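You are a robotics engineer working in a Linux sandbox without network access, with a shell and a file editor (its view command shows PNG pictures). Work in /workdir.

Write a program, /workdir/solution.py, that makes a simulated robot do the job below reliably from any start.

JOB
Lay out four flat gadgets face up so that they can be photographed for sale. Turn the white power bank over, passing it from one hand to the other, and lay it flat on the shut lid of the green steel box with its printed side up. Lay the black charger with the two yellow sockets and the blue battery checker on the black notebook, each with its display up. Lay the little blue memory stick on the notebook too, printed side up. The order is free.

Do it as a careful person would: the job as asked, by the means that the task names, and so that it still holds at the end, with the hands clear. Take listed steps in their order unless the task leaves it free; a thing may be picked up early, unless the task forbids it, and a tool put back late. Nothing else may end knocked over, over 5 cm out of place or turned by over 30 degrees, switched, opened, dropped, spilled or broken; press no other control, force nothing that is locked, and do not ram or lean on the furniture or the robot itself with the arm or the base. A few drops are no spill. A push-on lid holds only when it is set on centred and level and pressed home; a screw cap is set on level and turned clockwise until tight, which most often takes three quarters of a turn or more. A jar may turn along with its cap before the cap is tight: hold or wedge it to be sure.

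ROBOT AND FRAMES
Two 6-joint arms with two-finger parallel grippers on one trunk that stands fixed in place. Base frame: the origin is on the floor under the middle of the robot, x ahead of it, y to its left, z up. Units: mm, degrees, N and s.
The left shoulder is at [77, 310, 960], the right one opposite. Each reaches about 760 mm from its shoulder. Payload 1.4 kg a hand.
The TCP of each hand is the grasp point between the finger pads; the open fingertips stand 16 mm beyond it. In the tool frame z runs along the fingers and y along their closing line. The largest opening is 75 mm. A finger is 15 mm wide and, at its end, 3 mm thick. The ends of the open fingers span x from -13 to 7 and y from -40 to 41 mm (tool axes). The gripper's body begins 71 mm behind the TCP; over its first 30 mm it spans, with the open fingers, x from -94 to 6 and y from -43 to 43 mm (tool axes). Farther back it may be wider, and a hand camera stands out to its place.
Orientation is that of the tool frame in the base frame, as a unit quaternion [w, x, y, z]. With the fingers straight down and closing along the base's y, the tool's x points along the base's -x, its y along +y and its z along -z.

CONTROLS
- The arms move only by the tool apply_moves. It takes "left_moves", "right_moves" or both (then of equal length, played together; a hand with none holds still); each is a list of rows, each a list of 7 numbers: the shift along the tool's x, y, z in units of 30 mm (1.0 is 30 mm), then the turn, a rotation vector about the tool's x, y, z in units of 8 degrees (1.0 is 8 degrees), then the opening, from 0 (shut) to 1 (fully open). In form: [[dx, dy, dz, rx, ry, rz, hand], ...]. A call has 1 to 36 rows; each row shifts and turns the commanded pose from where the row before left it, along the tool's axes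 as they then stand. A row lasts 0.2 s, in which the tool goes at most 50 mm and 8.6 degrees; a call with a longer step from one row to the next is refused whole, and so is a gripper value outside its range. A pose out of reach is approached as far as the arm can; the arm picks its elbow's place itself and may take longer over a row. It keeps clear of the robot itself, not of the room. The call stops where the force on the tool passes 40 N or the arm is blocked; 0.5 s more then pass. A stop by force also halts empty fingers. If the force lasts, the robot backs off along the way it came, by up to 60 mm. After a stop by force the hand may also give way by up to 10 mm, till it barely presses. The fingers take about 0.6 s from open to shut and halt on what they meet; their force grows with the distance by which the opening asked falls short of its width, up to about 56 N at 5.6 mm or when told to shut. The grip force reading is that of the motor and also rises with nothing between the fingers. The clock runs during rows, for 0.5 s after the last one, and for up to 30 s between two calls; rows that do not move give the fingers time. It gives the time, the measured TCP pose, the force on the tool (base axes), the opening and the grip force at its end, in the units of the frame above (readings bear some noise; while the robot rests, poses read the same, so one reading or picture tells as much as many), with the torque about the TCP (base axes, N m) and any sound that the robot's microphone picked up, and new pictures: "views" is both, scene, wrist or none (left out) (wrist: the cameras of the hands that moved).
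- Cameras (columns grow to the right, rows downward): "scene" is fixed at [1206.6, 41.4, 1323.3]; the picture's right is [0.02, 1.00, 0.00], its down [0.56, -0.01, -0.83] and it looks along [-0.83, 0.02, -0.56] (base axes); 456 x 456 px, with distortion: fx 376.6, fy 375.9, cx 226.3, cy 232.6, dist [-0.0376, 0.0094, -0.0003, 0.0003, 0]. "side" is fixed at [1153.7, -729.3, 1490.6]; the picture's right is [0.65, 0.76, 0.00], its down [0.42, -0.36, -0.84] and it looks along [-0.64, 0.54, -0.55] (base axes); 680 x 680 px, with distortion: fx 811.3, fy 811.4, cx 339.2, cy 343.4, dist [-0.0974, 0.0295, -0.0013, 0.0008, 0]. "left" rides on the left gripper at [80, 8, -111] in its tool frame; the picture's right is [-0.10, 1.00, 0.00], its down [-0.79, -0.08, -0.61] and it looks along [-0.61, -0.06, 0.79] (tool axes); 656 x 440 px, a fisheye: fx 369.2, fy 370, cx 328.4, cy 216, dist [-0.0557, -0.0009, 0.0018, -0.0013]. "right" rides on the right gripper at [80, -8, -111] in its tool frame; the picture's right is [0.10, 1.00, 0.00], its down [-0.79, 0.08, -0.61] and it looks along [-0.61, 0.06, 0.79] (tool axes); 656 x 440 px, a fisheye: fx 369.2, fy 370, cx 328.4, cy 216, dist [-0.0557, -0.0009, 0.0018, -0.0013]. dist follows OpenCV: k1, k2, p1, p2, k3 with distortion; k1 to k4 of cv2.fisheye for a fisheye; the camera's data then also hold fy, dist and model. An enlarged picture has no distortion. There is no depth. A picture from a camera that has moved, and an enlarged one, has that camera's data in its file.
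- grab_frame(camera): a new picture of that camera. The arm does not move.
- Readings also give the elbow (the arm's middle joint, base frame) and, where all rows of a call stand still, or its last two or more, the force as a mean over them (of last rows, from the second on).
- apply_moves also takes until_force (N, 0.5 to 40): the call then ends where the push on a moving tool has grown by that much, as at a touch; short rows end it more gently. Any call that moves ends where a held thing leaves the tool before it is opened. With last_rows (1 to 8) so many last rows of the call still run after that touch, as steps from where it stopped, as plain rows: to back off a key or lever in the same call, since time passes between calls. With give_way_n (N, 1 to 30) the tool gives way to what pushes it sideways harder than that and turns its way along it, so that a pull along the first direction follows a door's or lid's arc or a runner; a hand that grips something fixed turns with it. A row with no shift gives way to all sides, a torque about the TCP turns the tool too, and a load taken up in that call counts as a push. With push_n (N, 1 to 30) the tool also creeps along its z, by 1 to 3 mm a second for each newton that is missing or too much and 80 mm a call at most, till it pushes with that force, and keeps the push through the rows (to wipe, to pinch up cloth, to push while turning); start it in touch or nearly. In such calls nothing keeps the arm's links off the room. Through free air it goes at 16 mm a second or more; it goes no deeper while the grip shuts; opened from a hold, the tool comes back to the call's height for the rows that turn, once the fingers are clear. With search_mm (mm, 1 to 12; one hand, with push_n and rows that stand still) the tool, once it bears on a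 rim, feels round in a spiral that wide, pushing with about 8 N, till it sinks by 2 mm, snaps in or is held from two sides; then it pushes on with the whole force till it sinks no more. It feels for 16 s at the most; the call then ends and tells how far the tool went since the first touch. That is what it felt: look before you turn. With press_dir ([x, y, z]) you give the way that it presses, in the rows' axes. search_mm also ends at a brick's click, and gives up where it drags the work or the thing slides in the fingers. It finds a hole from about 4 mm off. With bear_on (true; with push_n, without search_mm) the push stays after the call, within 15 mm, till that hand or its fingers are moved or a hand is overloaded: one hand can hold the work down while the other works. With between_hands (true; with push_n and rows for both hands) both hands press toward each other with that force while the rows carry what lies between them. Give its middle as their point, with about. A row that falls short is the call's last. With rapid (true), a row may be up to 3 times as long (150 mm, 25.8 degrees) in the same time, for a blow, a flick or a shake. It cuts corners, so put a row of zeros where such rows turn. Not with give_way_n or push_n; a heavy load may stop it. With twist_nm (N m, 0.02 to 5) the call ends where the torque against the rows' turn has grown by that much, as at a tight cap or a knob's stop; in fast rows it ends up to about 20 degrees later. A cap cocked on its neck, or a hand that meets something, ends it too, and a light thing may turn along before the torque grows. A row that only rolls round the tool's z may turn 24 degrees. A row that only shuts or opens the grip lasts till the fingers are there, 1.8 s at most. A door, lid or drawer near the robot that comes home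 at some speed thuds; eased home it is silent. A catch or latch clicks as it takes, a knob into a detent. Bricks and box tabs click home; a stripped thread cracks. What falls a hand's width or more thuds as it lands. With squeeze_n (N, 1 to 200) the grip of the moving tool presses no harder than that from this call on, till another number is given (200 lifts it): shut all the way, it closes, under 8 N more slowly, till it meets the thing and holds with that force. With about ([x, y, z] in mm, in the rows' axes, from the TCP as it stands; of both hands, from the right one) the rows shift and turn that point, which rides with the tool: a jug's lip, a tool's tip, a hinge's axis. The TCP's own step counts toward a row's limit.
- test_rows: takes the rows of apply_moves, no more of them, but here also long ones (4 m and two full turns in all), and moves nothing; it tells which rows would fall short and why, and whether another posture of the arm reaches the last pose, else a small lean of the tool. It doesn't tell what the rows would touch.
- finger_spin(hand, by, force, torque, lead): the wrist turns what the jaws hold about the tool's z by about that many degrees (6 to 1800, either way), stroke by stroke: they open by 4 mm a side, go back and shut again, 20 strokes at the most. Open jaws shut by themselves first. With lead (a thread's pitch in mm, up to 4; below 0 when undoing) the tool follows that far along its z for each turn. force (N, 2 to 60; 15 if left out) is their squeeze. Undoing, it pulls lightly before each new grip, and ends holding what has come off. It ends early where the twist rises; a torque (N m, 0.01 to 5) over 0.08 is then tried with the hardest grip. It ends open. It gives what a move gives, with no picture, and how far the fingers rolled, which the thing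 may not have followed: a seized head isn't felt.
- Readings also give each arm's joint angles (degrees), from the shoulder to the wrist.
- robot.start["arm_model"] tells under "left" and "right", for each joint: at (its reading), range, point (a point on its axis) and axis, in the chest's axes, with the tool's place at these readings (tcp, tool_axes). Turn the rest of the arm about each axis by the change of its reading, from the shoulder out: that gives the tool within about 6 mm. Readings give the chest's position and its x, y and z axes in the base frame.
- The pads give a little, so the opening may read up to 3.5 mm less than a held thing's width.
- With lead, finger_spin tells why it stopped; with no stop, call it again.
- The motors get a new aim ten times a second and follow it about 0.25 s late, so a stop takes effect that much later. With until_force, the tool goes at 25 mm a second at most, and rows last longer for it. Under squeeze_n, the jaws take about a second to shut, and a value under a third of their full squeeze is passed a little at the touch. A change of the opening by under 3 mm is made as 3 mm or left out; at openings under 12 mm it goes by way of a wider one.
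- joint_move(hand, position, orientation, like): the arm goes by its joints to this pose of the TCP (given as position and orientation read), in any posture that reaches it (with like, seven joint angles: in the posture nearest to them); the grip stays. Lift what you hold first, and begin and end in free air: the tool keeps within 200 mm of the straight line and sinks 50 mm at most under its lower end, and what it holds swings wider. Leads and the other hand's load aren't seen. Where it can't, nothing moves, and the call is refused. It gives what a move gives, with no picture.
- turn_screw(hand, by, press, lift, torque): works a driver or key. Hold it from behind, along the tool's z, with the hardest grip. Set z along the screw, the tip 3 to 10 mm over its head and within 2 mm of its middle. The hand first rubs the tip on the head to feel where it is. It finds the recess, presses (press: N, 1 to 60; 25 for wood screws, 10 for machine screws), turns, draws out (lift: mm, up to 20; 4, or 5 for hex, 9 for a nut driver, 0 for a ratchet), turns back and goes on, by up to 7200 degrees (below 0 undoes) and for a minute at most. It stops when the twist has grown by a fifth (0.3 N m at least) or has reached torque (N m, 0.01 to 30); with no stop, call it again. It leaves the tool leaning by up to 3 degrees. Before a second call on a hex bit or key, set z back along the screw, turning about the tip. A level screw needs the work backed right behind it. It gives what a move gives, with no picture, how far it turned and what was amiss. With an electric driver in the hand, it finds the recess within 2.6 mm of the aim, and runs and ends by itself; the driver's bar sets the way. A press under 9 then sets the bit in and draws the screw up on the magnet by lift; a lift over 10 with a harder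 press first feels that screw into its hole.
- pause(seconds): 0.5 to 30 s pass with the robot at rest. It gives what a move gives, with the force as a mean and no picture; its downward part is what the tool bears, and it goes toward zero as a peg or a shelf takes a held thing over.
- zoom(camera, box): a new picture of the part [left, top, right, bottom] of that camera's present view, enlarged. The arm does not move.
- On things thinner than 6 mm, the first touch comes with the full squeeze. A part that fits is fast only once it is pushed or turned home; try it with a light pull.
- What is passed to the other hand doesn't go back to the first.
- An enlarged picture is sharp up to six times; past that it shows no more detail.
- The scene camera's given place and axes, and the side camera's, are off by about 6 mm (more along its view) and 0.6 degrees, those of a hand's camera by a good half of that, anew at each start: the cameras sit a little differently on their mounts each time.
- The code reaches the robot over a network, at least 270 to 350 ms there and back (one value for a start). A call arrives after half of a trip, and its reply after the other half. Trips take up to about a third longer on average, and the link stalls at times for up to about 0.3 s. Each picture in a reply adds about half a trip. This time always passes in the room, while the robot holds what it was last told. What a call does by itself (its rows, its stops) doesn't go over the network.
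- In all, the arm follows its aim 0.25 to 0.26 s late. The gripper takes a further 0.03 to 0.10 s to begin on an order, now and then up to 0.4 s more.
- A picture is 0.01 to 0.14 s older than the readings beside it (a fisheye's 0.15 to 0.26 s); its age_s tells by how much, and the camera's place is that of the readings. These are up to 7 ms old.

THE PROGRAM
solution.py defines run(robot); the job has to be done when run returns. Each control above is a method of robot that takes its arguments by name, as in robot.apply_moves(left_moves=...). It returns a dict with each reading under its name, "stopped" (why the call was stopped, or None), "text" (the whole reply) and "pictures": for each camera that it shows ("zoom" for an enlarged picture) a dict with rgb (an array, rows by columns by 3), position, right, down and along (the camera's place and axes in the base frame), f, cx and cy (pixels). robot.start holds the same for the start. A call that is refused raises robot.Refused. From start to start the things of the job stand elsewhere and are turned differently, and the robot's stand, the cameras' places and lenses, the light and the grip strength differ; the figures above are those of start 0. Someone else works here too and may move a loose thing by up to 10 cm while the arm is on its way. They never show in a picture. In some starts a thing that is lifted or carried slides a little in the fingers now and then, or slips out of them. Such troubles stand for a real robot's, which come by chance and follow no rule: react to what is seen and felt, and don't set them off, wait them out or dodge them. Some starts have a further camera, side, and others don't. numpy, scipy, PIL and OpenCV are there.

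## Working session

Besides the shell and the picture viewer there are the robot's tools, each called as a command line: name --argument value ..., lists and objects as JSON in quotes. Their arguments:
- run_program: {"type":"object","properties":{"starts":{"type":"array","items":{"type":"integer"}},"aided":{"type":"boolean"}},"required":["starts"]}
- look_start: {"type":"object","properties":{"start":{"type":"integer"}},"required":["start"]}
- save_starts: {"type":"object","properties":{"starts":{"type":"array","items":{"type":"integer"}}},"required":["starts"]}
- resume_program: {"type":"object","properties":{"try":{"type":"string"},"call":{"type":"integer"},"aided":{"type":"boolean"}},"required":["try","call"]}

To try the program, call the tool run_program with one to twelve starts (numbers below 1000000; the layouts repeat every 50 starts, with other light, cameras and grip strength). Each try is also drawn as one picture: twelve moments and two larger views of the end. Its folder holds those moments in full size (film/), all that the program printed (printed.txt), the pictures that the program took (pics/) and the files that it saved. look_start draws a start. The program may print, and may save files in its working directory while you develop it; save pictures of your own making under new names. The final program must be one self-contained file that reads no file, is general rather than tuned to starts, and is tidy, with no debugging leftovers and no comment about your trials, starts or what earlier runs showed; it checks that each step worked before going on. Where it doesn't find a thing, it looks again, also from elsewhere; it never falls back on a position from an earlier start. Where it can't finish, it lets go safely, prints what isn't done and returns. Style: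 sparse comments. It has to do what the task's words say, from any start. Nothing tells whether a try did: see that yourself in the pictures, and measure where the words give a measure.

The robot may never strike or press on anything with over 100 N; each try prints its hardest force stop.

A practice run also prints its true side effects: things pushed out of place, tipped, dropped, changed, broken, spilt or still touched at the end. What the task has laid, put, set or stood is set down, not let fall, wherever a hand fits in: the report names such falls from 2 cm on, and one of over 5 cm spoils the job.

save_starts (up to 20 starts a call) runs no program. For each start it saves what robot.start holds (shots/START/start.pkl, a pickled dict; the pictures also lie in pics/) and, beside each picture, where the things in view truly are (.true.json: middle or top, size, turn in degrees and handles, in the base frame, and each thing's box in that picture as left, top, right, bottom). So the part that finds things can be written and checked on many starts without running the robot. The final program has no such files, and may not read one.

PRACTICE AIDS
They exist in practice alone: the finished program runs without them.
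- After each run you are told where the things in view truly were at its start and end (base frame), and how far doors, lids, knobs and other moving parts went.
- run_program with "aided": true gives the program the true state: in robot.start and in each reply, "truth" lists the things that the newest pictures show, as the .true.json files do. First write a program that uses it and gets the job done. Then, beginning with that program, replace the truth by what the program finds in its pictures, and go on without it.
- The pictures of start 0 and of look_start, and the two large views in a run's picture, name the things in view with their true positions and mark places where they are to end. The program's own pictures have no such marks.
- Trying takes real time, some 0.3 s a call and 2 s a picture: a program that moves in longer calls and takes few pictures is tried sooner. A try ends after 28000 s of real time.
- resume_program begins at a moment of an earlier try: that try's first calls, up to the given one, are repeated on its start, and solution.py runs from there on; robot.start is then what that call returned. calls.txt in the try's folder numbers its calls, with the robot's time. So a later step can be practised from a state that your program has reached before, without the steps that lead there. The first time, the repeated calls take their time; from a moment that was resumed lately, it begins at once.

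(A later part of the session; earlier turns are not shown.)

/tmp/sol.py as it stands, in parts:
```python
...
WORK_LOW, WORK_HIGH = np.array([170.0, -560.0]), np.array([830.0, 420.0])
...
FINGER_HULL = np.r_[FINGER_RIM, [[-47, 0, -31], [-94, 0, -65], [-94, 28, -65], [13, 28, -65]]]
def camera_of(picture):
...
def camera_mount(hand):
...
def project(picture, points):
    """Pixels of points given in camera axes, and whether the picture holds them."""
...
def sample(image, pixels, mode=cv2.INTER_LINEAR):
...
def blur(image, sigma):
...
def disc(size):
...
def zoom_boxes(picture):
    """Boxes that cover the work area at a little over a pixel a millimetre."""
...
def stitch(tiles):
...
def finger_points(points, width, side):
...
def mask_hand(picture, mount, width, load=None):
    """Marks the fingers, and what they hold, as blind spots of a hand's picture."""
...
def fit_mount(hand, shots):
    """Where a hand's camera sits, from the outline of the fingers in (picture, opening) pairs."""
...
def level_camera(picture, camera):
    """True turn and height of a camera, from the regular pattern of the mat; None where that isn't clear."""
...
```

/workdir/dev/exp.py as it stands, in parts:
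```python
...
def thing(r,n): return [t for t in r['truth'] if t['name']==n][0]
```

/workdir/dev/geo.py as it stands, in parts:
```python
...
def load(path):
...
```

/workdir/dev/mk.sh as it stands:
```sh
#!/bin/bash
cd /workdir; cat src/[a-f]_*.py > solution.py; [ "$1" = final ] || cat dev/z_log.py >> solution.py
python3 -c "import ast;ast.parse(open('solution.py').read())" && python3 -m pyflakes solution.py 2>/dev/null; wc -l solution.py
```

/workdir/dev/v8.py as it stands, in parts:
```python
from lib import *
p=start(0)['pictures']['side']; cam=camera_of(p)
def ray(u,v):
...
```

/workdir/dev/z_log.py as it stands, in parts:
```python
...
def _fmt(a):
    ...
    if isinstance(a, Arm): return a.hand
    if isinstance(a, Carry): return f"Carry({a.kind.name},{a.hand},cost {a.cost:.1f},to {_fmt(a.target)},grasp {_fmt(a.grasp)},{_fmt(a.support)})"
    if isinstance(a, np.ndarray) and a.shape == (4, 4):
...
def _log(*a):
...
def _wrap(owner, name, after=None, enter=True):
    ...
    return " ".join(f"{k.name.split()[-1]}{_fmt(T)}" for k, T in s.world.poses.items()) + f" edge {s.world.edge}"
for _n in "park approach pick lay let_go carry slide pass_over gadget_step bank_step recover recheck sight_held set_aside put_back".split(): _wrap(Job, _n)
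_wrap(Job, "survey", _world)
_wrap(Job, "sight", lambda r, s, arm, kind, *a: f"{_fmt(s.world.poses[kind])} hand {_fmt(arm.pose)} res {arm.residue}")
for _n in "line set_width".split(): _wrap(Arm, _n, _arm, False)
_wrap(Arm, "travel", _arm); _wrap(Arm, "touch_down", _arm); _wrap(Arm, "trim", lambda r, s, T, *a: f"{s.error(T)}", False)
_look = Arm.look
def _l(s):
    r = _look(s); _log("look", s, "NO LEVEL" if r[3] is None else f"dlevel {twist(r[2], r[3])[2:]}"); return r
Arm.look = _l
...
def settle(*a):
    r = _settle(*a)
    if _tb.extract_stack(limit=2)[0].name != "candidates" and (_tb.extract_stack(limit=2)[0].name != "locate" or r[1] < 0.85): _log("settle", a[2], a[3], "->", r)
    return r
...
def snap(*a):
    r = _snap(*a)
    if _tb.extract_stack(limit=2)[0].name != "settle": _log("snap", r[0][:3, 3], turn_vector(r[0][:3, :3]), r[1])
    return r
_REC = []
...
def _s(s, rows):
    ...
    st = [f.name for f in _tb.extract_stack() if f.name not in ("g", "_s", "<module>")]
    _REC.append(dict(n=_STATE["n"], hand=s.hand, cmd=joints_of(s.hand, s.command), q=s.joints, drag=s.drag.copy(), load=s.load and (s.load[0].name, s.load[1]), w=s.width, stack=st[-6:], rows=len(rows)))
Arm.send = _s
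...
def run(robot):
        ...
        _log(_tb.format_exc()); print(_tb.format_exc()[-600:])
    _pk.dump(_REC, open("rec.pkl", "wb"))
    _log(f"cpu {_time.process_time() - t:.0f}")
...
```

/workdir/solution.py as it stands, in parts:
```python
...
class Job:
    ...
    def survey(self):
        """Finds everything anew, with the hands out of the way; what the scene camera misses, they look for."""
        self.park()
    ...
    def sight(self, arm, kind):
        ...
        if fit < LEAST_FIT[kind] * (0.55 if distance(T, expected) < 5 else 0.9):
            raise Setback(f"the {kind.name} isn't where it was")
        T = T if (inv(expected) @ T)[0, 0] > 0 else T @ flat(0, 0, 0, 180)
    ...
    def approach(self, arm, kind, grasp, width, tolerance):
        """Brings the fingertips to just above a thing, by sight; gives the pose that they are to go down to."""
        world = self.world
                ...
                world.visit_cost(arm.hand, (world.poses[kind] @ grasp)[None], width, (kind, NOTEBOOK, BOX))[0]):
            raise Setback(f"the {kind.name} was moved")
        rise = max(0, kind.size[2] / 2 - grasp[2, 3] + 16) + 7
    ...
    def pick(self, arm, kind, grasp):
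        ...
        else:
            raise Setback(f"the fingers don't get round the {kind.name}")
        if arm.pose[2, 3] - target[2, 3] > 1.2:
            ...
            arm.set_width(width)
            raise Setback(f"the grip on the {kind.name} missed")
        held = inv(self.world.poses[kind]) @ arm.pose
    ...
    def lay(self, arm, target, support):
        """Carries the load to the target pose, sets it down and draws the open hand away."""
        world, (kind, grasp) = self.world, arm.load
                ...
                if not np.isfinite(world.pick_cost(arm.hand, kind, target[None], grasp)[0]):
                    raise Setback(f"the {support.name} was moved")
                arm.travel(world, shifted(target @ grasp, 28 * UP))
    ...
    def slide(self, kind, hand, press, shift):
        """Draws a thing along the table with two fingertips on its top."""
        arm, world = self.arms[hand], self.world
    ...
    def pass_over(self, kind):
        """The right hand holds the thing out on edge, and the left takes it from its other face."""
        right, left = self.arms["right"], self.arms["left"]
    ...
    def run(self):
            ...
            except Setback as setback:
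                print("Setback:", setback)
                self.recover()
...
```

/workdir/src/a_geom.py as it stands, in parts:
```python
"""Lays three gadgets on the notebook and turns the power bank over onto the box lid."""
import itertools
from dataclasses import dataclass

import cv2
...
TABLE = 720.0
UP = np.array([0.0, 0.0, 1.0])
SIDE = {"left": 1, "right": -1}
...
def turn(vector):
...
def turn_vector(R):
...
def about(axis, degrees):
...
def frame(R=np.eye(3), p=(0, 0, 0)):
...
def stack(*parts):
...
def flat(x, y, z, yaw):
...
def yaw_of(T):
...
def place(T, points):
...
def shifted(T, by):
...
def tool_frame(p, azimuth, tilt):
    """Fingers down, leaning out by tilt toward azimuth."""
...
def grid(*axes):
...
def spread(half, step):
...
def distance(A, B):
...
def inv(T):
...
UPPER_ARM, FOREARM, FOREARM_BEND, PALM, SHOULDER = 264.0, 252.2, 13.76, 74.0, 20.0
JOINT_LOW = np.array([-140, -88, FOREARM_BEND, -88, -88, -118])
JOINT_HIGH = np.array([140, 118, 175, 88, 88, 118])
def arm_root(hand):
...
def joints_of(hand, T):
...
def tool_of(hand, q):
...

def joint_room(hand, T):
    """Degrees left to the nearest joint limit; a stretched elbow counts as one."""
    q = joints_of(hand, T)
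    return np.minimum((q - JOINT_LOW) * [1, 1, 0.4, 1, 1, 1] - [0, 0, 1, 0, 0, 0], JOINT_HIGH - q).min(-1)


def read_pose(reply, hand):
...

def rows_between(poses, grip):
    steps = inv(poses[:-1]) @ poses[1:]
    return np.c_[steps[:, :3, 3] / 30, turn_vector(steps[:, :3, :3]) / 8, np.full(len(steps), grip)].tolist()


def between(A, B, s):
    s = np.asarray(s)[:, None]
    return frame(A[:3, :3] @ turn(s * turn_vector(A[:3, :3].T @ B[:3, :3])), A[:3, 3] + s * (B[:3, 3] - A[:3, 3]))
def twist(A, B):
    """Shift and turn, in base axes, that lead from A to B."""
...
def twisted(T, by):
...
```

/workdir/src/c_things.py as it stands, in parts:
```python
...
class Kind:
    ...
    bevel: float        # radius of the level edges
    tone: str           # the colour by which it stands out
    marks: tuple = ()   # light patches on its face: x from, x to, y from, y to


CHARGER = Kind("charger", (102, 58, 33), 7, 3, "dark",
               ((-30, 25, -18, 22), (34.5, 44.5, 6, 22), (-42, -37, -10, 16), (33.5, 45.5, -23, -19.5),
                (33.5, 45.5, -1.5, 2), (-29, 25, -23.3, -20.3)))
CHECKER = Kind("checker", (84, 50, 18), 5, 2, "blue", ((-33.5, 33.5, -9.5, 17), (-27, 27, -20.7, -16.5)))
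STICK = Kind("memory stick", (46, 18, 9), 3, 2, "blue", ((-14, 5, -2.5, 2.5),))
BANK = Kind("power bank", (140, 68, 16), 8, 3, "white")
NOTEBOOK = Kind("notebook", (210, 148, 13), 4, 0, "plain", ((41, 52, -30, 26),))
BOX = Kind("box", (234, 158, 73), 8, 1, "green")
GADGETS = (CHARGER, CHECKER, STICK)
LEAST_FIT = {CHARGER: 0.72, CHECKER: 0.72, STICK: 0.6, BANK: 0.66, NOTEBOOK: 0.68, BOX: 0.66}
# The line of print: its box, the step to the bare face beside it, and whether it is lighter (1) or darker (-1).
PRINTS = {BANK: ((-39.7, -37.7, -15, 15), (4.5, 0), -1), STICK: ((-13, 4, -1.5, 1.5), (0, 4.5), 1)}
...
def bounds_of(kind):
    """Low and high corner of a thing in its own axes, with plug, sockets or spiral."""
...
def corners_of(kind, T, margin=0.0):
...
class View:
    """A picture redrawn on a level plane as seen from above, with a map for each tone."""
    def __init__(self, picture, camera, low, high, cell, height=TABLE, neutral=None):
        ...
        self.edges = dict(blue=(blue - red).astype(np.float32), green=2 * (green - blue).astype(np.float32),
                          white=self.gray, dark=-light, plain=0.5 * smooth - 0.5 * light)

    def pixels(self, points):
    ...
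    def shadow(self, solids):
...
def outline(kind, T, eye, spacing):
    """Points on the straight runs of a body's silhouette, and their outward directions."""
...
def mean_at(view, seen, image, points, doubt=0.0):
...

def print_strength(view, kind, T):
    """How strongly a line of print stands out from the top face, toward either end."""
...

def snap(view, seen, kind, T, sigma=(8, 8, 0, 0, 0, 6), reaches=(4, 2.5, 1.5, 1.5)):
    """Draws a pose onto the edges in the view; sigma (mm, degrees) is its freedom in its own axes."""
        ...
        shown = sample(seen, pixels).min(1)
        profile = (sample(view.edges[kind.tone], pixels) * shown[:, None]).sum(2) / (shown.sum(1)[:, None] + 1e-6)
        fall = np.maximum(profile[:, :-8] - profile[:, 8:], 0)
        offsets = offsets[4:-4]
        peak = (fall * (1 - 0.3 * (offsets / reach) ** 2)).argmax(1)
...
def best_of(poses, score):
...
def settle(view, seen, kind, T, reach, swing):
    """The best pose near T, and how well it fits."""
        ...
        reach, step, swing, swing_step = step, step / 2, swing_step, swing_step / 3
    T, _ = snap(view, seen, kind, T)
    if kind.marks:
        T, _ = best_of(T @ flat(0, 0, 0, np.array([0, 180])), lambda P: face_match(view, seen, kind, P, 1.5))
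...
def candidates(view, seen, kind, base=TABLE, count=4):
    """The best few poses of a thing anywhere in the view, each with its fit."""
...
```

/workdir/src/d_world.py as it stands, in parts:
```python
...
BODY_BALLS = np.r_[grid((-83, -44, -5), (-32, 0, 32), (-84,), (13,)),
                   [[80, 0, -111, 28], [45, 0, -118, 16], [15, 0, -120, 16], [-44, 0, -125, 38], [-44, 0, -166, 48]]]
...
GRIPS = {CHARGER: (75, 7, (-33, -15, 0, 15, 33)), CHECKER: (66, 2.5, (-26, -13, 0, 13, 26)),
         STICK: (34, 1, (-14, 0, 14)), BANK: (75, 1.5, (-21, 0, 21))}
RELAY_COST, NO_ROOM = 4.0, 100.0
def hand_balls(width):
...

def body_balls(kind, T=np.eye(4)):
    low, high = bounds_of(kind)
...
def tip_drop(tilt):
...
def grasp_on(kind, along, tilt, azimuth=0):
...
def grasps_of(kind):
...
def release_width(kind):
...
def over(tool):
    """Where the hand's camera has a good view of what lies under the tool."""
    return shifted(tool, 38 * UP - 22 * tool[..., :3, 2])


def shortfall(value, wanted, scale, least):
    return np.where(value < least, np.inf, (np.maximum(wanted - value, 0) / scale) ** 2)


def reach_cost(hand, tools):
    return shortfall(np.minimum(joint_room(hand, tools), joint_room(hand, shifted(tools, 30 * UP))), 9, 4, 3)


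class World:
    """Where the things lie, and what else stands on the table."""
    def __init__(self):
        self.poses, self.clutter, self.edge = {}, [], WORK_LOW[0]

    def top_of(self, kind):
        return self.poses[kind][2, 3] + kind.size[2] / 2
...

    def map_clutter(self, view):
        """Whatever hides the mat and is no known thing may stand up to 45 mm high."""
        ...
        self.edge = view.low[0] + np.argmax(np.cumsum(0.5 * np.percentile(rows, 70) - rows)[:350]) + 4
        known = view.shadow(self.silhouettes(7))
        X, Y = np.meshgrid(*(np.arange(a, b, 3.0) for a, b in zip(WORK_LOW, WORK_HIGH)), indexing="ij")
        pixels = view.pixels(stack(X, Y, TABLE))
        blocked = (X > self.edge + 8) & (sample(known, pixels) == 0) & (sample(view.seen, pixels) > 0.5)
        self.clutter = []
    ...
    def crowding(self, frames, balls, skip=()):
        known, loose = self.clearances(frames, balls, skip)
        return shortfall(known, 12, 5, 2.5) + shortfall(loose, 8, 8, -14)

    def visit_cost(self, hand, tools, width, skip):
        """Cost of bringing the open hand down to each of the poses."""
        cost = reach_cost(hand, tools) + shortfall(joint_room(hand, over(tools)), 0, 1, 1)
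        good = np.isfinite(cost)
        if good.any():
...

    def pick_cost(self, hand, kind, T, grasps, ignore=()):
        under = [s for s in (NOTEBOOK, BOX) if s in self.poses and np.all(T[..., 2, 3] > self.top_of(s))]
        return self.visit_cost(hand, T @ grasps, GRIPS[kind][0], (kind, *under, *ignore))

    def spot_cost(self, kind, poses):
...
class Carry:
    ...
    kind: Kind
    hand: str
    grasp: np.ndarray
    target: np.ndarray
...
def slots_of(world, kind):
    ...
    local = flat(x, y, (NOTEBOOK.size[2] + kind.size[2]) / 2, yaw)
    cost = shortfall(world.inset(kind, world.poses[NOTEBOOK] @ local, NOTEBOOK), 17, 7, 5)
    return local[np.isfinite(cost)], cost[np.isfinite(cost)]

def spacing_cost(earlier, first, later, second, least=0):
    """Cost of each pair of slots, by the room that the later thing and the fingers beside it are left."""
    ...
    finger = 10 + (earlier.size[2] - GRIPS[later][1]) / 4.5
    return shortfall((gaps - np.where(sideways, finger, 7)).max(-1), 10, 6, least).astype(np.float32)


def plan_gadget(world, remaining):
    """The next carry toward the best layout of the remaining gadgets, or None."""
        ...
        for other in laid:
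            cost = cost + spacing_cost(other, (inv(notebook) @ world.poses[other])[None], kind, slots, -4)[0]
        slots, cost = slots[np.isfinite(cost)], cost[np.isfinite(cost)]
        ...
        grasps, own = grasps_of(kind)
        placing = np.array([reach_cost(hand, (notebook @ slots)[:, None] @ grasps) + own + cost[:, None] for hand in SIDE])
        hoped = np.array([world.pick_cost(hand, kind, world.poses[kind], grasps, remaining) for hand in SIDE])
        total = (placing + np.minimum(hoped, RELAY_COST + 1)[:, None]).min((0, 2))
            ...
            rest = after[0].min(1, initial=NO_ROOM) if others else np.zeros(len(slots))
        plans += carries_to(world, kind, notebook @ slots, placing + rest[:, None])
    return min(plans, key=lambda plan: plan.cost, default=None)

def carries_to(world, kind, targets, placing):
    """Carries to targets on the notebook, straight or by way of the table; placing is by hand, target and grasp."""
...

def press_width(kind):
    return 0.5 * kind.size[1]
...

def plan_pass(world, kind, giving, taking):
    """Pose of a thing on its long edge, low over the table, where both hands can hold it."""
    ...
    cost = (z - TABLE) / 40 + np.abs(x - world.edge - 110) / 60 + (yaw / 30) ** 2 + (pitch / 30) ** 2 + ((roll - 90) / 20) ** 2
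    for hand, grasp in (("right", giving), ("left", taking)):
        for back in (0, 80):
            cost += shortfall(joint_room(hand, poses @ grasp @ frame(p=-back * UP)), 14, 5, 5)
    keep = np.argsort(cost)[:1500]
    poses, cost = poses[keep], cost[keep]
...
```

View /workdir/v/a.png

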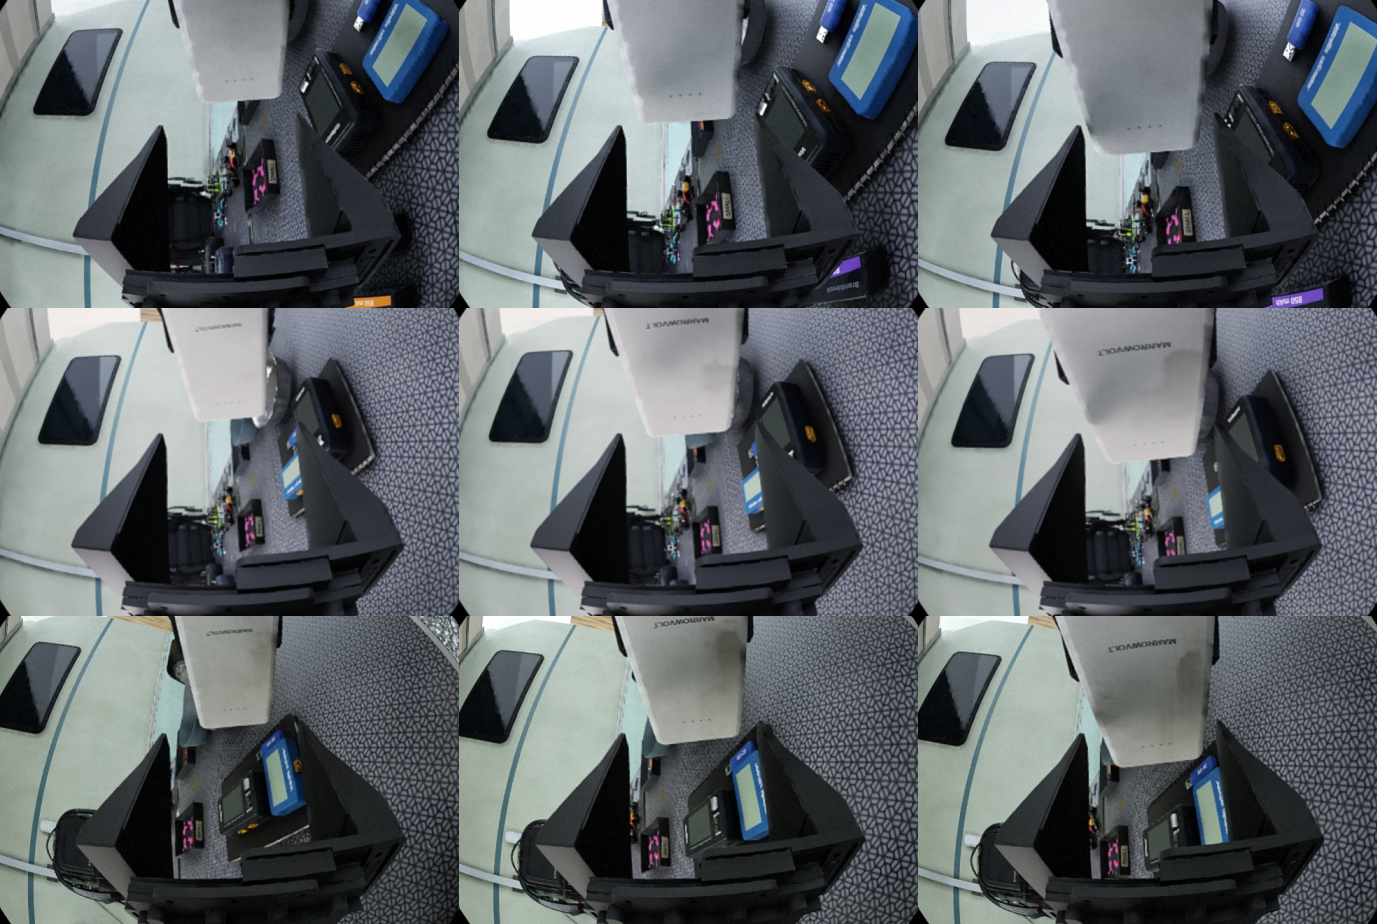

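```bash
cd /workdir && cp -r src src_v1 && python3 - <<'E'
import re
def sub(f,a,b,n=1):
    s=open(f).read(); assert s.count(a)>=1,(f,a); open(f,'w').write(s.replace(a,b) if n==0 else s.replace(a,b,n))
A='src/a_geom.py'
sub(A,'''import itertools
from dataclasses''','''import itertools
from collections import Counter
from dataclasses''')
sub(A,'''def joint_room(hand, T):
    """Degrees left to the nearest joint limit; a stretched elbow counts as one."""
    q = joints_of(hand, T)
    return np.minimum((q - JOINT_LOW) * [1, 1, 0.4, 1, 1, 1] - [0, 0, 1, 0, 0, 0], JOINT_HIGH - q).min(-1)
''','''def joint_room(q):
    """Degrees left to the nearest joint limit; a stretched elbow counts as one."""
    return np.minimum((q - JOINT_LOW) * [1, 1, 0.4, 1, 1, 1] - [0, 0, 4, 0, 0, 0], JOINT_HIGH - q).min(-1)


def levers(q):
    """How far the wrist stands out from the shoulder and from the elbow, in metres."""
    lift, elbow, wrist = np.moveaxis(np.radians(q[..., 1:4]), -1, 0)
    fore = FOREARM * np.sin(lift + elbow - np.radians(FOREARM_BEND)) + PALM * np.sin(lift + elbow + wrist)
    return stack(0, UPPER_ARM * np.sin(lift) + fore, fore, 0, 0, 0) / 1000
''')
sub(A,'''def rows_between(poses, grip):
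    steps = inv(poses[:-1]) @ poses[1:]
''','''def rows_between(poses, grip):
    steps = np.linalg.norm(twist(poses[:-1], poses[1:]).reshape(-1, 2, 3), axis=2)
    counts = 1 + (steps / [48, 8.3]).max(1).astype(int)
    poses = np.concatenate([poses[:1], *(between(a, b, np.arange(1, n + 1) / n)
                                         for a, b, n in zip(poses, poses[1:], counts))])
    steps = inv(poses[:-1]) @ poses[1:]
''')
C='src/c_things.py'
sub(C,'''    tone: str           # the colour by which it stands out
''','''    weight: float       # N
    tone: str           # the colour by which it stands out
''')
sub(C,'7, 3, "dark",','7, 3, 1.7, "dark",'); sub(C,'5, 2, "blue"','5, 2, 0.8, "blue"'); sub(C,'3, 2, "blue"','3, 2, 0.1, "blue"')
sub(C,'8, 3, "white"','8, 3, 2.2, "white"'); sub(C,'4, 0, "plain"','4, 0, 3, "plain"'); sub(C,'8, 1, "green"','8, 1, 15, "green"')
sub(C,'''GADGETS = (CHARGER, CHECKER, STICK)
''','''GADGETS, SUPPORTS = (CHARGER, CHECKER, STICK), (NOTEBOOK, BOX)
''')
sub(C,'''PROUD =''','''LEAST_PRINT = {BANK: 0.035, STICK: 0.1}
PROUD =''')
sub(C,'''white=self.gray, dark=-light, plain=0.5 * smooth - 0.5 * light)''','''white=self.gray, dark=-light, plain=0.5 * smooth - 0.5 * light, any=log)''')
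sub(C,'''def snap(view, seen, kind, T, sigma=(8, 8, 0, 0, 0, 6), reaches=(4, 2.5, 1.5, 1.5)):''','''def snap(view, seen, kind, T, edges, sigma=(8, 8, 0, 0, 0, 6), reaches=(4, 2.5, 1.5, 1.5)):''')
sub(C,'''        profile = (sample(view.edges[kind.tone], pixels) * shown[:, None]).sum(2) / (shown.sum(1)[:, None] + 1e-6)
        fall = np.maximum(profile[:, :-8] - profile[:, 8:], 0)
''','''        share = shown / (shown.sum(1, keepdims=True) + 1e-6)
        profile = np.einsum("nor...,nr->no...", sample(view.edges[edges], pixels), share)
        fall = profile[:, :-8] - profile[:, 8:]
        fall = np.abs(fall).max(-1) if edges == "any" else np.maximum(fall, 0)
''')
sub(C,'''    T, _ = snap(view, seen, kind, T)
''','''    T, _ = snap(view, seen, kind, T, kind.tone)
''')
sub(C,'''def print_strength(''','''def rim_match(view, kind, T):
    """How much of the outline shows as an edge of any colour, for many poses; the ends count as much as the sides."""
    rim, out = outline(kind, T, view.eye, 6)
    inner, outer = (view.pixels(rim + side * 2.5 * out) for side in (-1, 1))
    colours, weight = blur(view.edges["any"], 1 / view.cell), sample(view.seen, inner) * sample(view.seen, outer)
    contrast = np.abs(sample(colours, inner) - sample(colours, outer)).max(-1)
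    ends = np.abs((out * T[..., None, :3, 0]).sum(-1))
    return (weight * (1 + ends) * contrast / (contrast + 0.15)).sum(-1) / ((weight * (1 + ends)).sum(-1) + 10)


def print_strength(''')
E
cat > src/e_arm.py <<'E'


# ---------------------------------------------------------------- arms

FRICTION = np.array([0.16, 0.05, 0.29, 0.24, 0.26, 0.2])       # degrees, with the arm drawn in
FRICTION_GROWTH = np.array([0, 1.25, 0.1, 0, 0, 0])            # degrees more for each metre of lever
STIFFNESS = np.array([1.4, 1.4, 1.4, 0.2, 0.22, 0.22])         # N m a degree
ERROR_SPREAD = np.array([1.5] * 6 + [0.4] * 3 + [10, 10, 2])
OPEN = 75.0


class Setback(Exception):
    """A step that didn't work; the job looks again and goes on from what it sees."""


@dataclass
class Load:
    kind: Kind
    grasp: np.ndarray   # the tool in the thing's axes


class Link:
    """The robot, with its latest readings."""

    def __init__(self, robot):
        self.robot, self.reply = robot, robot.start

    def play(self, **moves):
        try:
            self.reply = self.robot.apply_moves(**moves)
        except self.robot.Refused as refusal:
            return str(refusal)
        return self.reply["stopped"]

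    def grab(self, camera):
        return self.robot.grab_frame(camera=camera)["pictures"][camera]

    def zoom(self, boxes):
        return stitch([self.robot.zoom(camera="scene", box=box)["pictures"]["zoom"] for box in boxes])


class Arm:
    """Moves a hand to true poses: it learns the joints' errors from its camera and allows for friction and sag."""

    def __init__(self, link, hand):
        self.link, self.hand = link, hand
        self.command, self.grip, self.stopped = read_pose(link.reply, hand), 1.0, False
        self.drag, self.bias = np.zeros(6), np.zeros(6)
        self.errors, self.looks, self.anchor, self.residue = np.zeros(12), [], np.eye(4), np.zeros(6)
        self.shots, self.mount = [], camera_mount(hand)
        self.load, self.weight = None, 0.0
        self.rest = tool_frame([225, 300 * SIDE[hand], 975], 0, 8)

    @property
    def width(self):
        return self.link.reply[self.hand + "_grip_width"]

    @property
    def joints(self):
        return joints_of(self.hand, read_pose(self.link.reply, self.hand))

    @property
    def pose(self):
        return self.true_pose(self.joints)

    @property
    def registered(self):
        return any(weights[0] > 0 for _, _, weights in self.looks)

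    def modelled(self, q, errors):
        return shifted(tool_of(self.hand, q + errors[:6]) @ frame(turn(errors[6:9])), errors[9:])

    def modelled_joints(self, T):
        return joints_of(self.hand, shifted(T, -self.errors[9:]) @ frame(turn(-self.errors[6:9]))) - self.errors[:6]

    def room(self, T):
        return joint_room(self.modelled_joints(T))

    def local(self, T):
        """What the last look added to the model, fading with the distance from it."""
        return self.residue * np.exp(-(distance(T, self.anchor) / 120) ** 2)[..., None]

    def true_pose(self, q):
        T = self.modelled(q, self.errors)
        return twisted(T, self.local(T))

    def joints_for(self, T):
        return self.modelled_joints(twisted(T, -self.local(T)))

    def learn(self, q, tool, registered):
        """Takes in a seen pose of the tool; its x and y count only where a known thing gave them."""
        self.looks.append((q, tool, np.array([registered / 1.5] * 2 + [1] + [6] * 3)))
        joints, tools, weights = map(np.array, zip(*self.looks))

        def misfit(errors):
            return np.r_[(twist(self.modelled(joints, errors), tools) * weights).ravel(), errors / ERROR_SPREAD]

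        self.errors = least_squares(misfit, self.errors, loss="soft_l1", f_scale=2, max_nfev=20).x
        self.anchor = self.modelled(q, self.errors)
        self.residue = twist(self.anchor, tool) * (weights[-1] > 0)

    def snapshot(self):
        """A picture with the hand masked out, the joints that it was taken at, and its camera's likely pose."""
        picture = self.link.grab(self.hand)
        if self.load is None and self.width > OPEN - 2 and len(self.shots) < 5:
            self.shots.append((picture, self.width))
            mount, self.mount = self.mount, fit_mount(self.hand, self.shots)
            self.looks = [(q, tool @ mount @ inv(self.mount), weights) for q, tool, weights in self.looks]
        q = joints_of(self.hand, camera_of(picture) @ inv(camera_mount(self.hand)))
        held = self.load and corners_of(self.load.kind, inv(self.load.grasp), 3)
        return mask_hand(picture, self.mount, self.width, held), q, self.true_pose(q) @ self.mount

    def look(self):
        """A picture, its joints, its camera's pose, and whether the mat gave that pose its turn and height."""
        picture, q, camera = self.snapshot()
        level = level_camera(picture, camera)
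        if level is None or self.looks and np.abs(twist(camera, level) / [1, 1, 12, 3, 3, 3]).max() > 1:
            return picture, q, camera, False
        return picture, q, level, True

    def calibrate(self):
        picture, q, camera, levelled = self.look()
        if levelled:
            self.learn(q, camera @ inv(self.mount), False)
        return picture, camera

    def aim_for(self, q):
        """The joints' aims that bring them to q, against their friction and the weight of the load."""
        aim = q + self.drag * (FRICTION + FRICTION_GROWTH * np.abs(levers(q)))
        if self.weight:
            heights = (tool_of(self.hand, q + np.eye(7, 6)) @ inv(self.load.grasp))[:, 2, 3]
            aim += self.weight * np.degrees(heights[:6] - heights[6]) / 1000 / STIFFNESS
        return aim

    def send(self, rows):
        for i in range(0, len(rows), 36):
            stopped = self.link.play(**{self.hand + "_moves": rows[i:i + 36]})
            if stopped:
                self.command, self.bias, self.stopped = read_pose(self.link.reply, self.hand), np.zeros(6), True
                raise Setback(f"the {self.hand} arm was stopped: {stopped}")

    def follow(self, path, speed):
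        """Plays a densely sampled path of poses, easing in and out, at up to speed mm a row."""
        steps = np.linalg.norm(twist(path[:-1], path[1:]).reshape(-1, 2, 3), axis=2)
        length = np.r_[0, np.cumsum((steps / [speed, min(6.5, speed / 3)]).max(1) + 1e-6)]
        pace = np.minimum(1, np.arange(1, np.ceil(length[-1]) + 3) / 3)
        marks = np.r_[0, np.cumsum(np.minimum(pace, pace[::-1]))]
        q = stack(*(np.interp(marks / marks[-1] * length[-1], length, joint) for joint in self.joints_for(path).T))
        aims, offset = [], joints_of(self.hand, self.command) - self.aim_for(q[0])
        for before, now, share in zip(q, q[1:], np.linspace(1, 0, len(q))[1:]):
            self.drag = np.clip(self.drag + (now - before) / 0.15, -1, 1)
            aims.append(self.aim_for(now) + share * offset)
        poses = np.concatenate([self.command[None], tool_of(self.hand, np.array(aims))])
        self.command = poses[-1]
        self.send(rows_between(poses, self.grip))

    def line(self, T, speed=12, start=None):
        start = self.pose if start is None else twisted(start, self.bias)
        self.follow(between(start, twisted(T, self.bias), np.linspace(0, 1, 12)), speed)

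    def error(self, T):
        """What is missing to T, in its axes."""
        return (twist(self.pose, T).reshape(2, 3) @ T[:3, :3]).ravel()

    def trim(self, T, tolerance, tries=4):
        """Small steps in free air until the tool is at T."""
        limit = np.array([4, 4, 4, 1, 1, 1])
        for _ in range(tries):
            if np.all(np.abs(self.error(T)) < tolerance):
                break
            self.bias = np.clip(self.bias + np.clip(0.6 * twist(self.pose, T), -limit, limit), -3 * limit, 3 * limit)
            self.line(T)

    def go(self, T, tolerance, speed=12, tries=4):
        self.line(T, speed)
        self.trim(T, tolerance, tries)

    def set_width(self, width):
        self.grip = float(np.clip(width / OPEN, 0, 1))
        self.send([[0, 0, 0, 0, 0, 0, self.grip]] * 3)

    def take(self, kind, grasp):
        self.load, self.weight = Load(kind, grasp), kind.weight

    def release(self, width):
        self.load, self.weight = None, 0.0
        self.set_width(width)

    def holds(self, kind):
        return kind.size[1] - 5 < self.width < np.ptp(bounds_of(kind), axis=0)[1] + 3.5

    def check_load(self):
        if not self.holds(self.load.kind):
            raise Setback(f"the {self.load.kind.name} slipped out")

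    def travel(self, world, T, width=None):
        """Goes to T over whatever lies between, no higher than needed."""
        balls, skip = hand_balls(OPEN), ()
        if self.load:
            balls, skip = np.r_[balls, body_balls(self.load.kind, inv(self.load.grasp))], (self.load.kind,)
        start, s, best = self.pose, np.linspace(0, 1, 30)[:, None], None
        for height, straight in itertools.product(np.arange(740, 1041, 12), (True, False)):
            a, b = (shifted(P, UP * max(0, height - P[2, 3])) for P in (start, T))
            across = self.true_pose(self.joints_for(a) * (1 - s) + self.joints_for(b) * s)
            if straight:
                across[:, :3, 3] = a[:3, 3] * (1 - s) + b[:3, 3] * s
            path = np.concatenate([between(start, a, s[::6, 0]), across, between(b, T, s[::6, 0]), T[None]])
            q = self.joints_for(path)
            room = joint_room(q)
            if room.min() < min(1, room[0], room[-1]) - 1 or np.abs(np.diff(q, axis=0)).max() > 25:
                continue
            gaps = np.minimum(*world.clearances(across, balls, skip))
            spare = (gaps - np.minimum(18, np.minimum(gaps[0] + 150 * s[:, 0], gaps[-1] + 150 * s[::-1, 0]))).min()
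            spare = min(spare, gaps.min() - 8)
            if best is None or spare > best[0] + 1:
                best = spare, path
            if spare > -0.5:
                break
        if best is None or best[0] < -12:
            raise Setback(f"the {self.hand} hand has no clear way")
        self.bias, self.grip = np.zeros(6), self.grip if width is None else width / OPEN
        self.follow(best[1], 22 if self.load else 36)
        if self.stopped:
            self.command, self.stopped = tool_of(self.hand, self.aim_for(self.joints)), False

    def descend(self, T):
        """Lowers the open hand to T; tells whether it got there."""
        self.line(T, 5)
        short = self.pose[2, 3] - T[2, 3]
        if short > 1.2:
            self.line(shifted(T, -min(short, 6) * UP), 4, T)
        return self.pose[2, 3] - T[2, 3] < 4

    def touch_down(self, T, lag):
        """Lowers the tool to T and on until it is held up by so many millimetres; gives the aim that it is left at."""
        aim, start, self.weight = shifted(T, -lag * UP), None, 0.0
        for _ in range(5):
            self.line(aim, 4, start)
            held = self.pose[2, 3] - aim[2, 3]
            if held > 0.7 * lag:
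                return aim
            start, aim = aim, shifted(aim, -np.clip(lag - held, 3, 8) * UP)
        raise Setback("nothing was felt under the hand")
E
python3 - <<'E'
def sub(f,a,b,n=1):
    s=open(f).read(); assert s.count(a)>=1,(f,a); open(f,'w').write(s.replace(a,b) if n==0 else s.replace(a,b,n))
D='/workdir/src/d_world.py'
sub(D,'''def shortfall(value, wanted, scale, least):
    return np.where(value < least, np.inf, (np.maximum(wanted - value, 0) / scale) ** 2)


def reach_cost(hand, tools):
    return shortfall(np.minimum(joint_room(hand, tools), joint_room(hand, shifted(tools, 30 * UP))), 9, 4, 3)
''','''def shortfall(value, wanted, scale, least):
    """A cost that sets in below the wanted value and grows without bound toward the least."""
    left = np.clip((value - least) / (wanted - least), 1e-3, 1)
    return np.where(value < least, np.inf, (np.maximum(wanted - value, 0) / scale) ** 2 / np.sqrt(left))


def reach_cost(arm, tools):
    return shortfall(np.minimum(arm.room(tools), arm.room(shifted(tools, 30 * UP))), 9, 4.5, 1)
''')
sub(D,'''    return shifted(tool, 38 * UP - 22 * tool[..., :3, 2])''','''    return shifted(tool, (38 + 50 * (1 + tool[..., 2, 2:3])) * UP - 22 * tool[..., :3, 2])''')
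sub(D,'''        self.poses, self.clutter, self.edge = {}, [], WORK_LOW[0]
''','''        self.poses, self.clutter, self.edge = {}, [], WORK_LOW[0]
        self.shunned = []   # poses of a hand at which a step has failed
''')
sub(D,'''    def map_clutter(self, view):''','''    def under(self, kind, T):
        """The notebook or the box, if a thing at T has its middle over it."""
        return [s for s in SUPPORTS if s in self.poses and kind not in SUPPORTS
                and np.all(np.abs((inv(self.poses[s]) @ T)[..., :2, 3]) < np.array(s.size[:2]) / 2)]

    def map_clutter(self, view):''')
sub(D,'''(sample(view.seen, pixels) > 0.5)''','''(sample(seen, pixels) > 0.5)''')
sub(D,'''        known = view.shadow(self.silhouettes(7))
''','''        known, seen = view.shadow(self.silhouettes(7)), cv2.erode(view.seen, disc(16))
''')
sub(D,'''        return shortfall(known, 12, 5, 2.5) + shortfall(loose, 8, 8, -14)

    def visit_cost(self, hand, tools, width, skip):
        """Cost of bringing the open hand down to each of the poses."""
        cost = reach_cost(hand, tools) + shortfall(joint_room(hand, over(tools)), 0, 1, 1)
''','''        return shortfall(known, 12, 5.5, 1.5) + shortfall(loose, 8, 8, -14)

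    def shun_cost(self, tools):
        return sum(4 * np.exp(-(distance(tools, T) / 30) ** 2 - ((tools - T)[..., :3, :3] ** 2).sum((-1, -2)) / 0.15)
                   for T in self.shunned)

    def visit_cost(self, arm, tools, width, skip):
        """Cost of bringing the open hand down to each of the poses."""
        cost = reach_cost(arm, tools) + np.where(arm.room(over(tools)) < 0, np.inf, 0) + self.shun_cost(tools)
''')
sub(D,'''    def pick_cost(self, hand, kind, T, grasps, ignore=()):
        under = [s for s in (NOTEBOOK, BOX) if s in self.poses and np.all(T[..., 2, 3] > self.top_of(s))]
        return self.visit_cost(hand, T @ grasps, GRIPS[kind][0], (kind, *under, *ignore))
''','''    def pick_cost(self, arm, kind, T, grasps, ignore=()):
        return self.visit_cost(arm, T @ grasps, GRIPS[kind][0], (kind, *self.under(kind, T), *ignore))
''')
sub(D,'''    hand: str
''','''    arm: "Arm"
''')
sub(D,'NOTEBOOK), 17, 7, 5)','NOTEBOOK), 17, 8, -1)')
sub(D,'second, least=0):','second):'); sub(D,'10, 6, least)','10, 7, -5)'); sub(D,'kind, slots, -4)[0]','kind, slots)[0]')
sub(D,'def plan_gadget(world, remaining):','def plan_gadget(world, arms, remaining):')
sub(D,'[reach_cost(hand, (notebook @ slots)[:, None] @ grasps) + own + cost[:, None] for hand in SIDE]','[reach_cost(arm, (notebook @ slots)[:, None] @ grasps) + own + cost[:, None] for arm in arms]')
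sub(D,'[world.pick_cost(hand, kind, world.poses[kind], grasps, remaining) for hand in SIDE]','[world.pick_cost(arm, kind, world.poses[kind], grasps, remaining) for arm in arms]')
sub(D,'carries_to(world, kind, notebook','carries_to(world, arms, kind, notebook')
s=open(D).read()
i,j=s.index('def carries_to'),s.index('def press_width')
s=s[:i]+'''def carries_to(world, arms, kind, targets, placing):
    """Carries to targets on the notebook, straight or by way of the table; placing is by arm, target and grasp."""
    grasps, _ = grasps_of(kind)
    picking = np.array([world.pick_cost(arm, kind, world.poses[kind], grasps) for arm in arms])
    plans, skip = [], (kind, NOTEBOOK)
    for straight in (True, False):
        total = placing + (picking[:, None] if straight else RELAY_COST)
        order = np.argsort(total, axis=None)[:600]
        hands, slots, grips = np.unravel_index(order, total.shape)
        tools, gaps = targets[slots] @ grasps[grips], world.clearances(targets[slots], body_balls(kind), skip)[0]
        cost = total.ravel()[order] + shortfall(gaps, 4, 4, 1) + world.shun_cost(tools) \\
            + world.crowding(tools, hand_balls(release_width(kind)), skip)
        i = cost.argmin()
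        if np.isfinite(cost[i]) and not (plans and plans[0].cost < cost[i] + 0.5):
            plan = Carry(cost[i], kind, arms[hands[i]], grasps[grips[i]], targets[slots[i]], NOTEBOOK)
            plans.append(plan if straight else plan_relay(world, arms, plan, picking))
    return [plan for plan in plans if plan]


def free_spots(world, arm, kind, grasp, *near):
    """The best spots on the table for a thing that the arm holds or is to take by the grasp, and their costs."""
    x, y, azimuth = grid(np.arange(270, 560, 15), np.arange(-420, 160, 15), spread(80, 20)).T
    spots = flat(x, y, TABLE + kind.size[2] / 2, azimuth - yaw_of(grasp) + 180)
    spots = spots[np.isfinite(reach_cost(arm, spots @ grasp))]
    cost = world.spot_cost(kind, spots) + sum(distance(spots, T) for T in near) / 400
    spots, cost = spots[np.isfinite(cost)], cost[np.isfinite(cost)]
    cost += 2 * world.visit_cost(arm, spots @ grasp, GRIPS[kind][0], (kind,))
    keep = np.argsort(cost)[:min(60, np.isfinite(cost).sum())]
    return spots[keep], cost[keep]


def plan_relay(world, arms, final, picking):
    """A carry to a free spot on the table from where the final carry can start."""
    kind = final.kind
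    if not np.isfinite(picking).any():
        return None
    spots, cost = free_spots(world, final.arm, kind, final.grasp, world.poses[kind], final.target)
    grasps, own = grasps_of(kind)
    total = np.array([world.visit_cost(arm, spots[:, None] @ grasps, GRIPS[kind][0], (kind,)) + own + pick + cost[:, None]
                      for arm, pick in zip(arms, picking)])
    if not np.isfinite(total).any():
        return None
    hand, spot, grip = np.unravel_index(total.argmin(), total.shape)
    return Carry(final.cost + total.min(), kind, arms[hand], grasps[grip], spots[spot])


def plan_slide(world, arms, kind, pick_cost):
    """Arm, pose of two fingertips on a thing's top, and the shift to where pick_cost is low; or None."""
    T, balls = world.poses[kind], body_balls(kind) + [0, 0, 1, 0]
    shifts = grid(spread(150, 10), spread(150, 10), (0,))
    shifts = shifts[np.linalg.norm(shifts, axis=1) > 15]
    cost = world.spot_cost(kind, shifted(T, shifts)) + np.linalg.norm(shifts, axis=1) / 50
    shifts, cost = shifts[np.isfinite(cost)], cost[np.isfinite(cost)]
    if len(shifts) == 0:
        return None
    parts = np.linspace(0, 1, 9)[:, None, None]
    gaps = np.minimum(*world.clearances(shifted(T, parts * shifts), balls, (kind,)))
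    cost += pick_cost(shifted(T, shifts)) + shortfall((gaps[1:] - np.minimum(gaps[0], 8) + 1).min(0), 2, 2, -3)
    keep = np.argsort(cost)[:12]
    azimuth, tilt = grid(spread(105, 15), (-10, 0, 10, 20, 27, 34, 40)).T
    ahead = 15 * np.sin(np.radians(tilt))[:, None] * about(2, azimuth)[:, :, 0]
    presses = tool_frame(T[:3, 3] - ahead + UP * (kind.size[2] / 2 + tip_drop(tilt))[:, None], azimuth, tilt)
    tools = shifted(presses, parts[::4, ..., None] * shifts[keep, None])
    total = np.array([world.visit_cost(arm, tools, press_width(kind), (kind,)).max(0) for arm in arms])
    total += cost[keep, None] + (np.abs(tilt) / 32) ** 3
    if not np.isfinite(total).any():
        return None
    hand, shift, press = np.unravel_index(total.argmin(), total.shape)
    return arms[hand], presses[press], shifts[keep[shift]]


'''+s[j:]
open(D,'w').write(s)
sub(D,'def plan_pass(world, kind, giving, taking):','def plan_pass(world, kind, giver, giving, taker, taking):')
sub(D,'''    for hand, grasp in (("right", giving), ("left", taking)):
        for back in (0, 80):
            cost += shortfall(joint_room(hand, poses @ grasp @ frame(p=-back * UP)), 14, 5, 5)
''','''    for (arm, grasp), back in itertools.product(((giver, giving), (taker, taking)), (0, 80)):
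        cost += shortfall(arm.room(poses @ grasp @ frame(p=-back * UP)), 14, 5, 4)
''')
open(D,'a').write('''

def plan_look(world, arms, spot):
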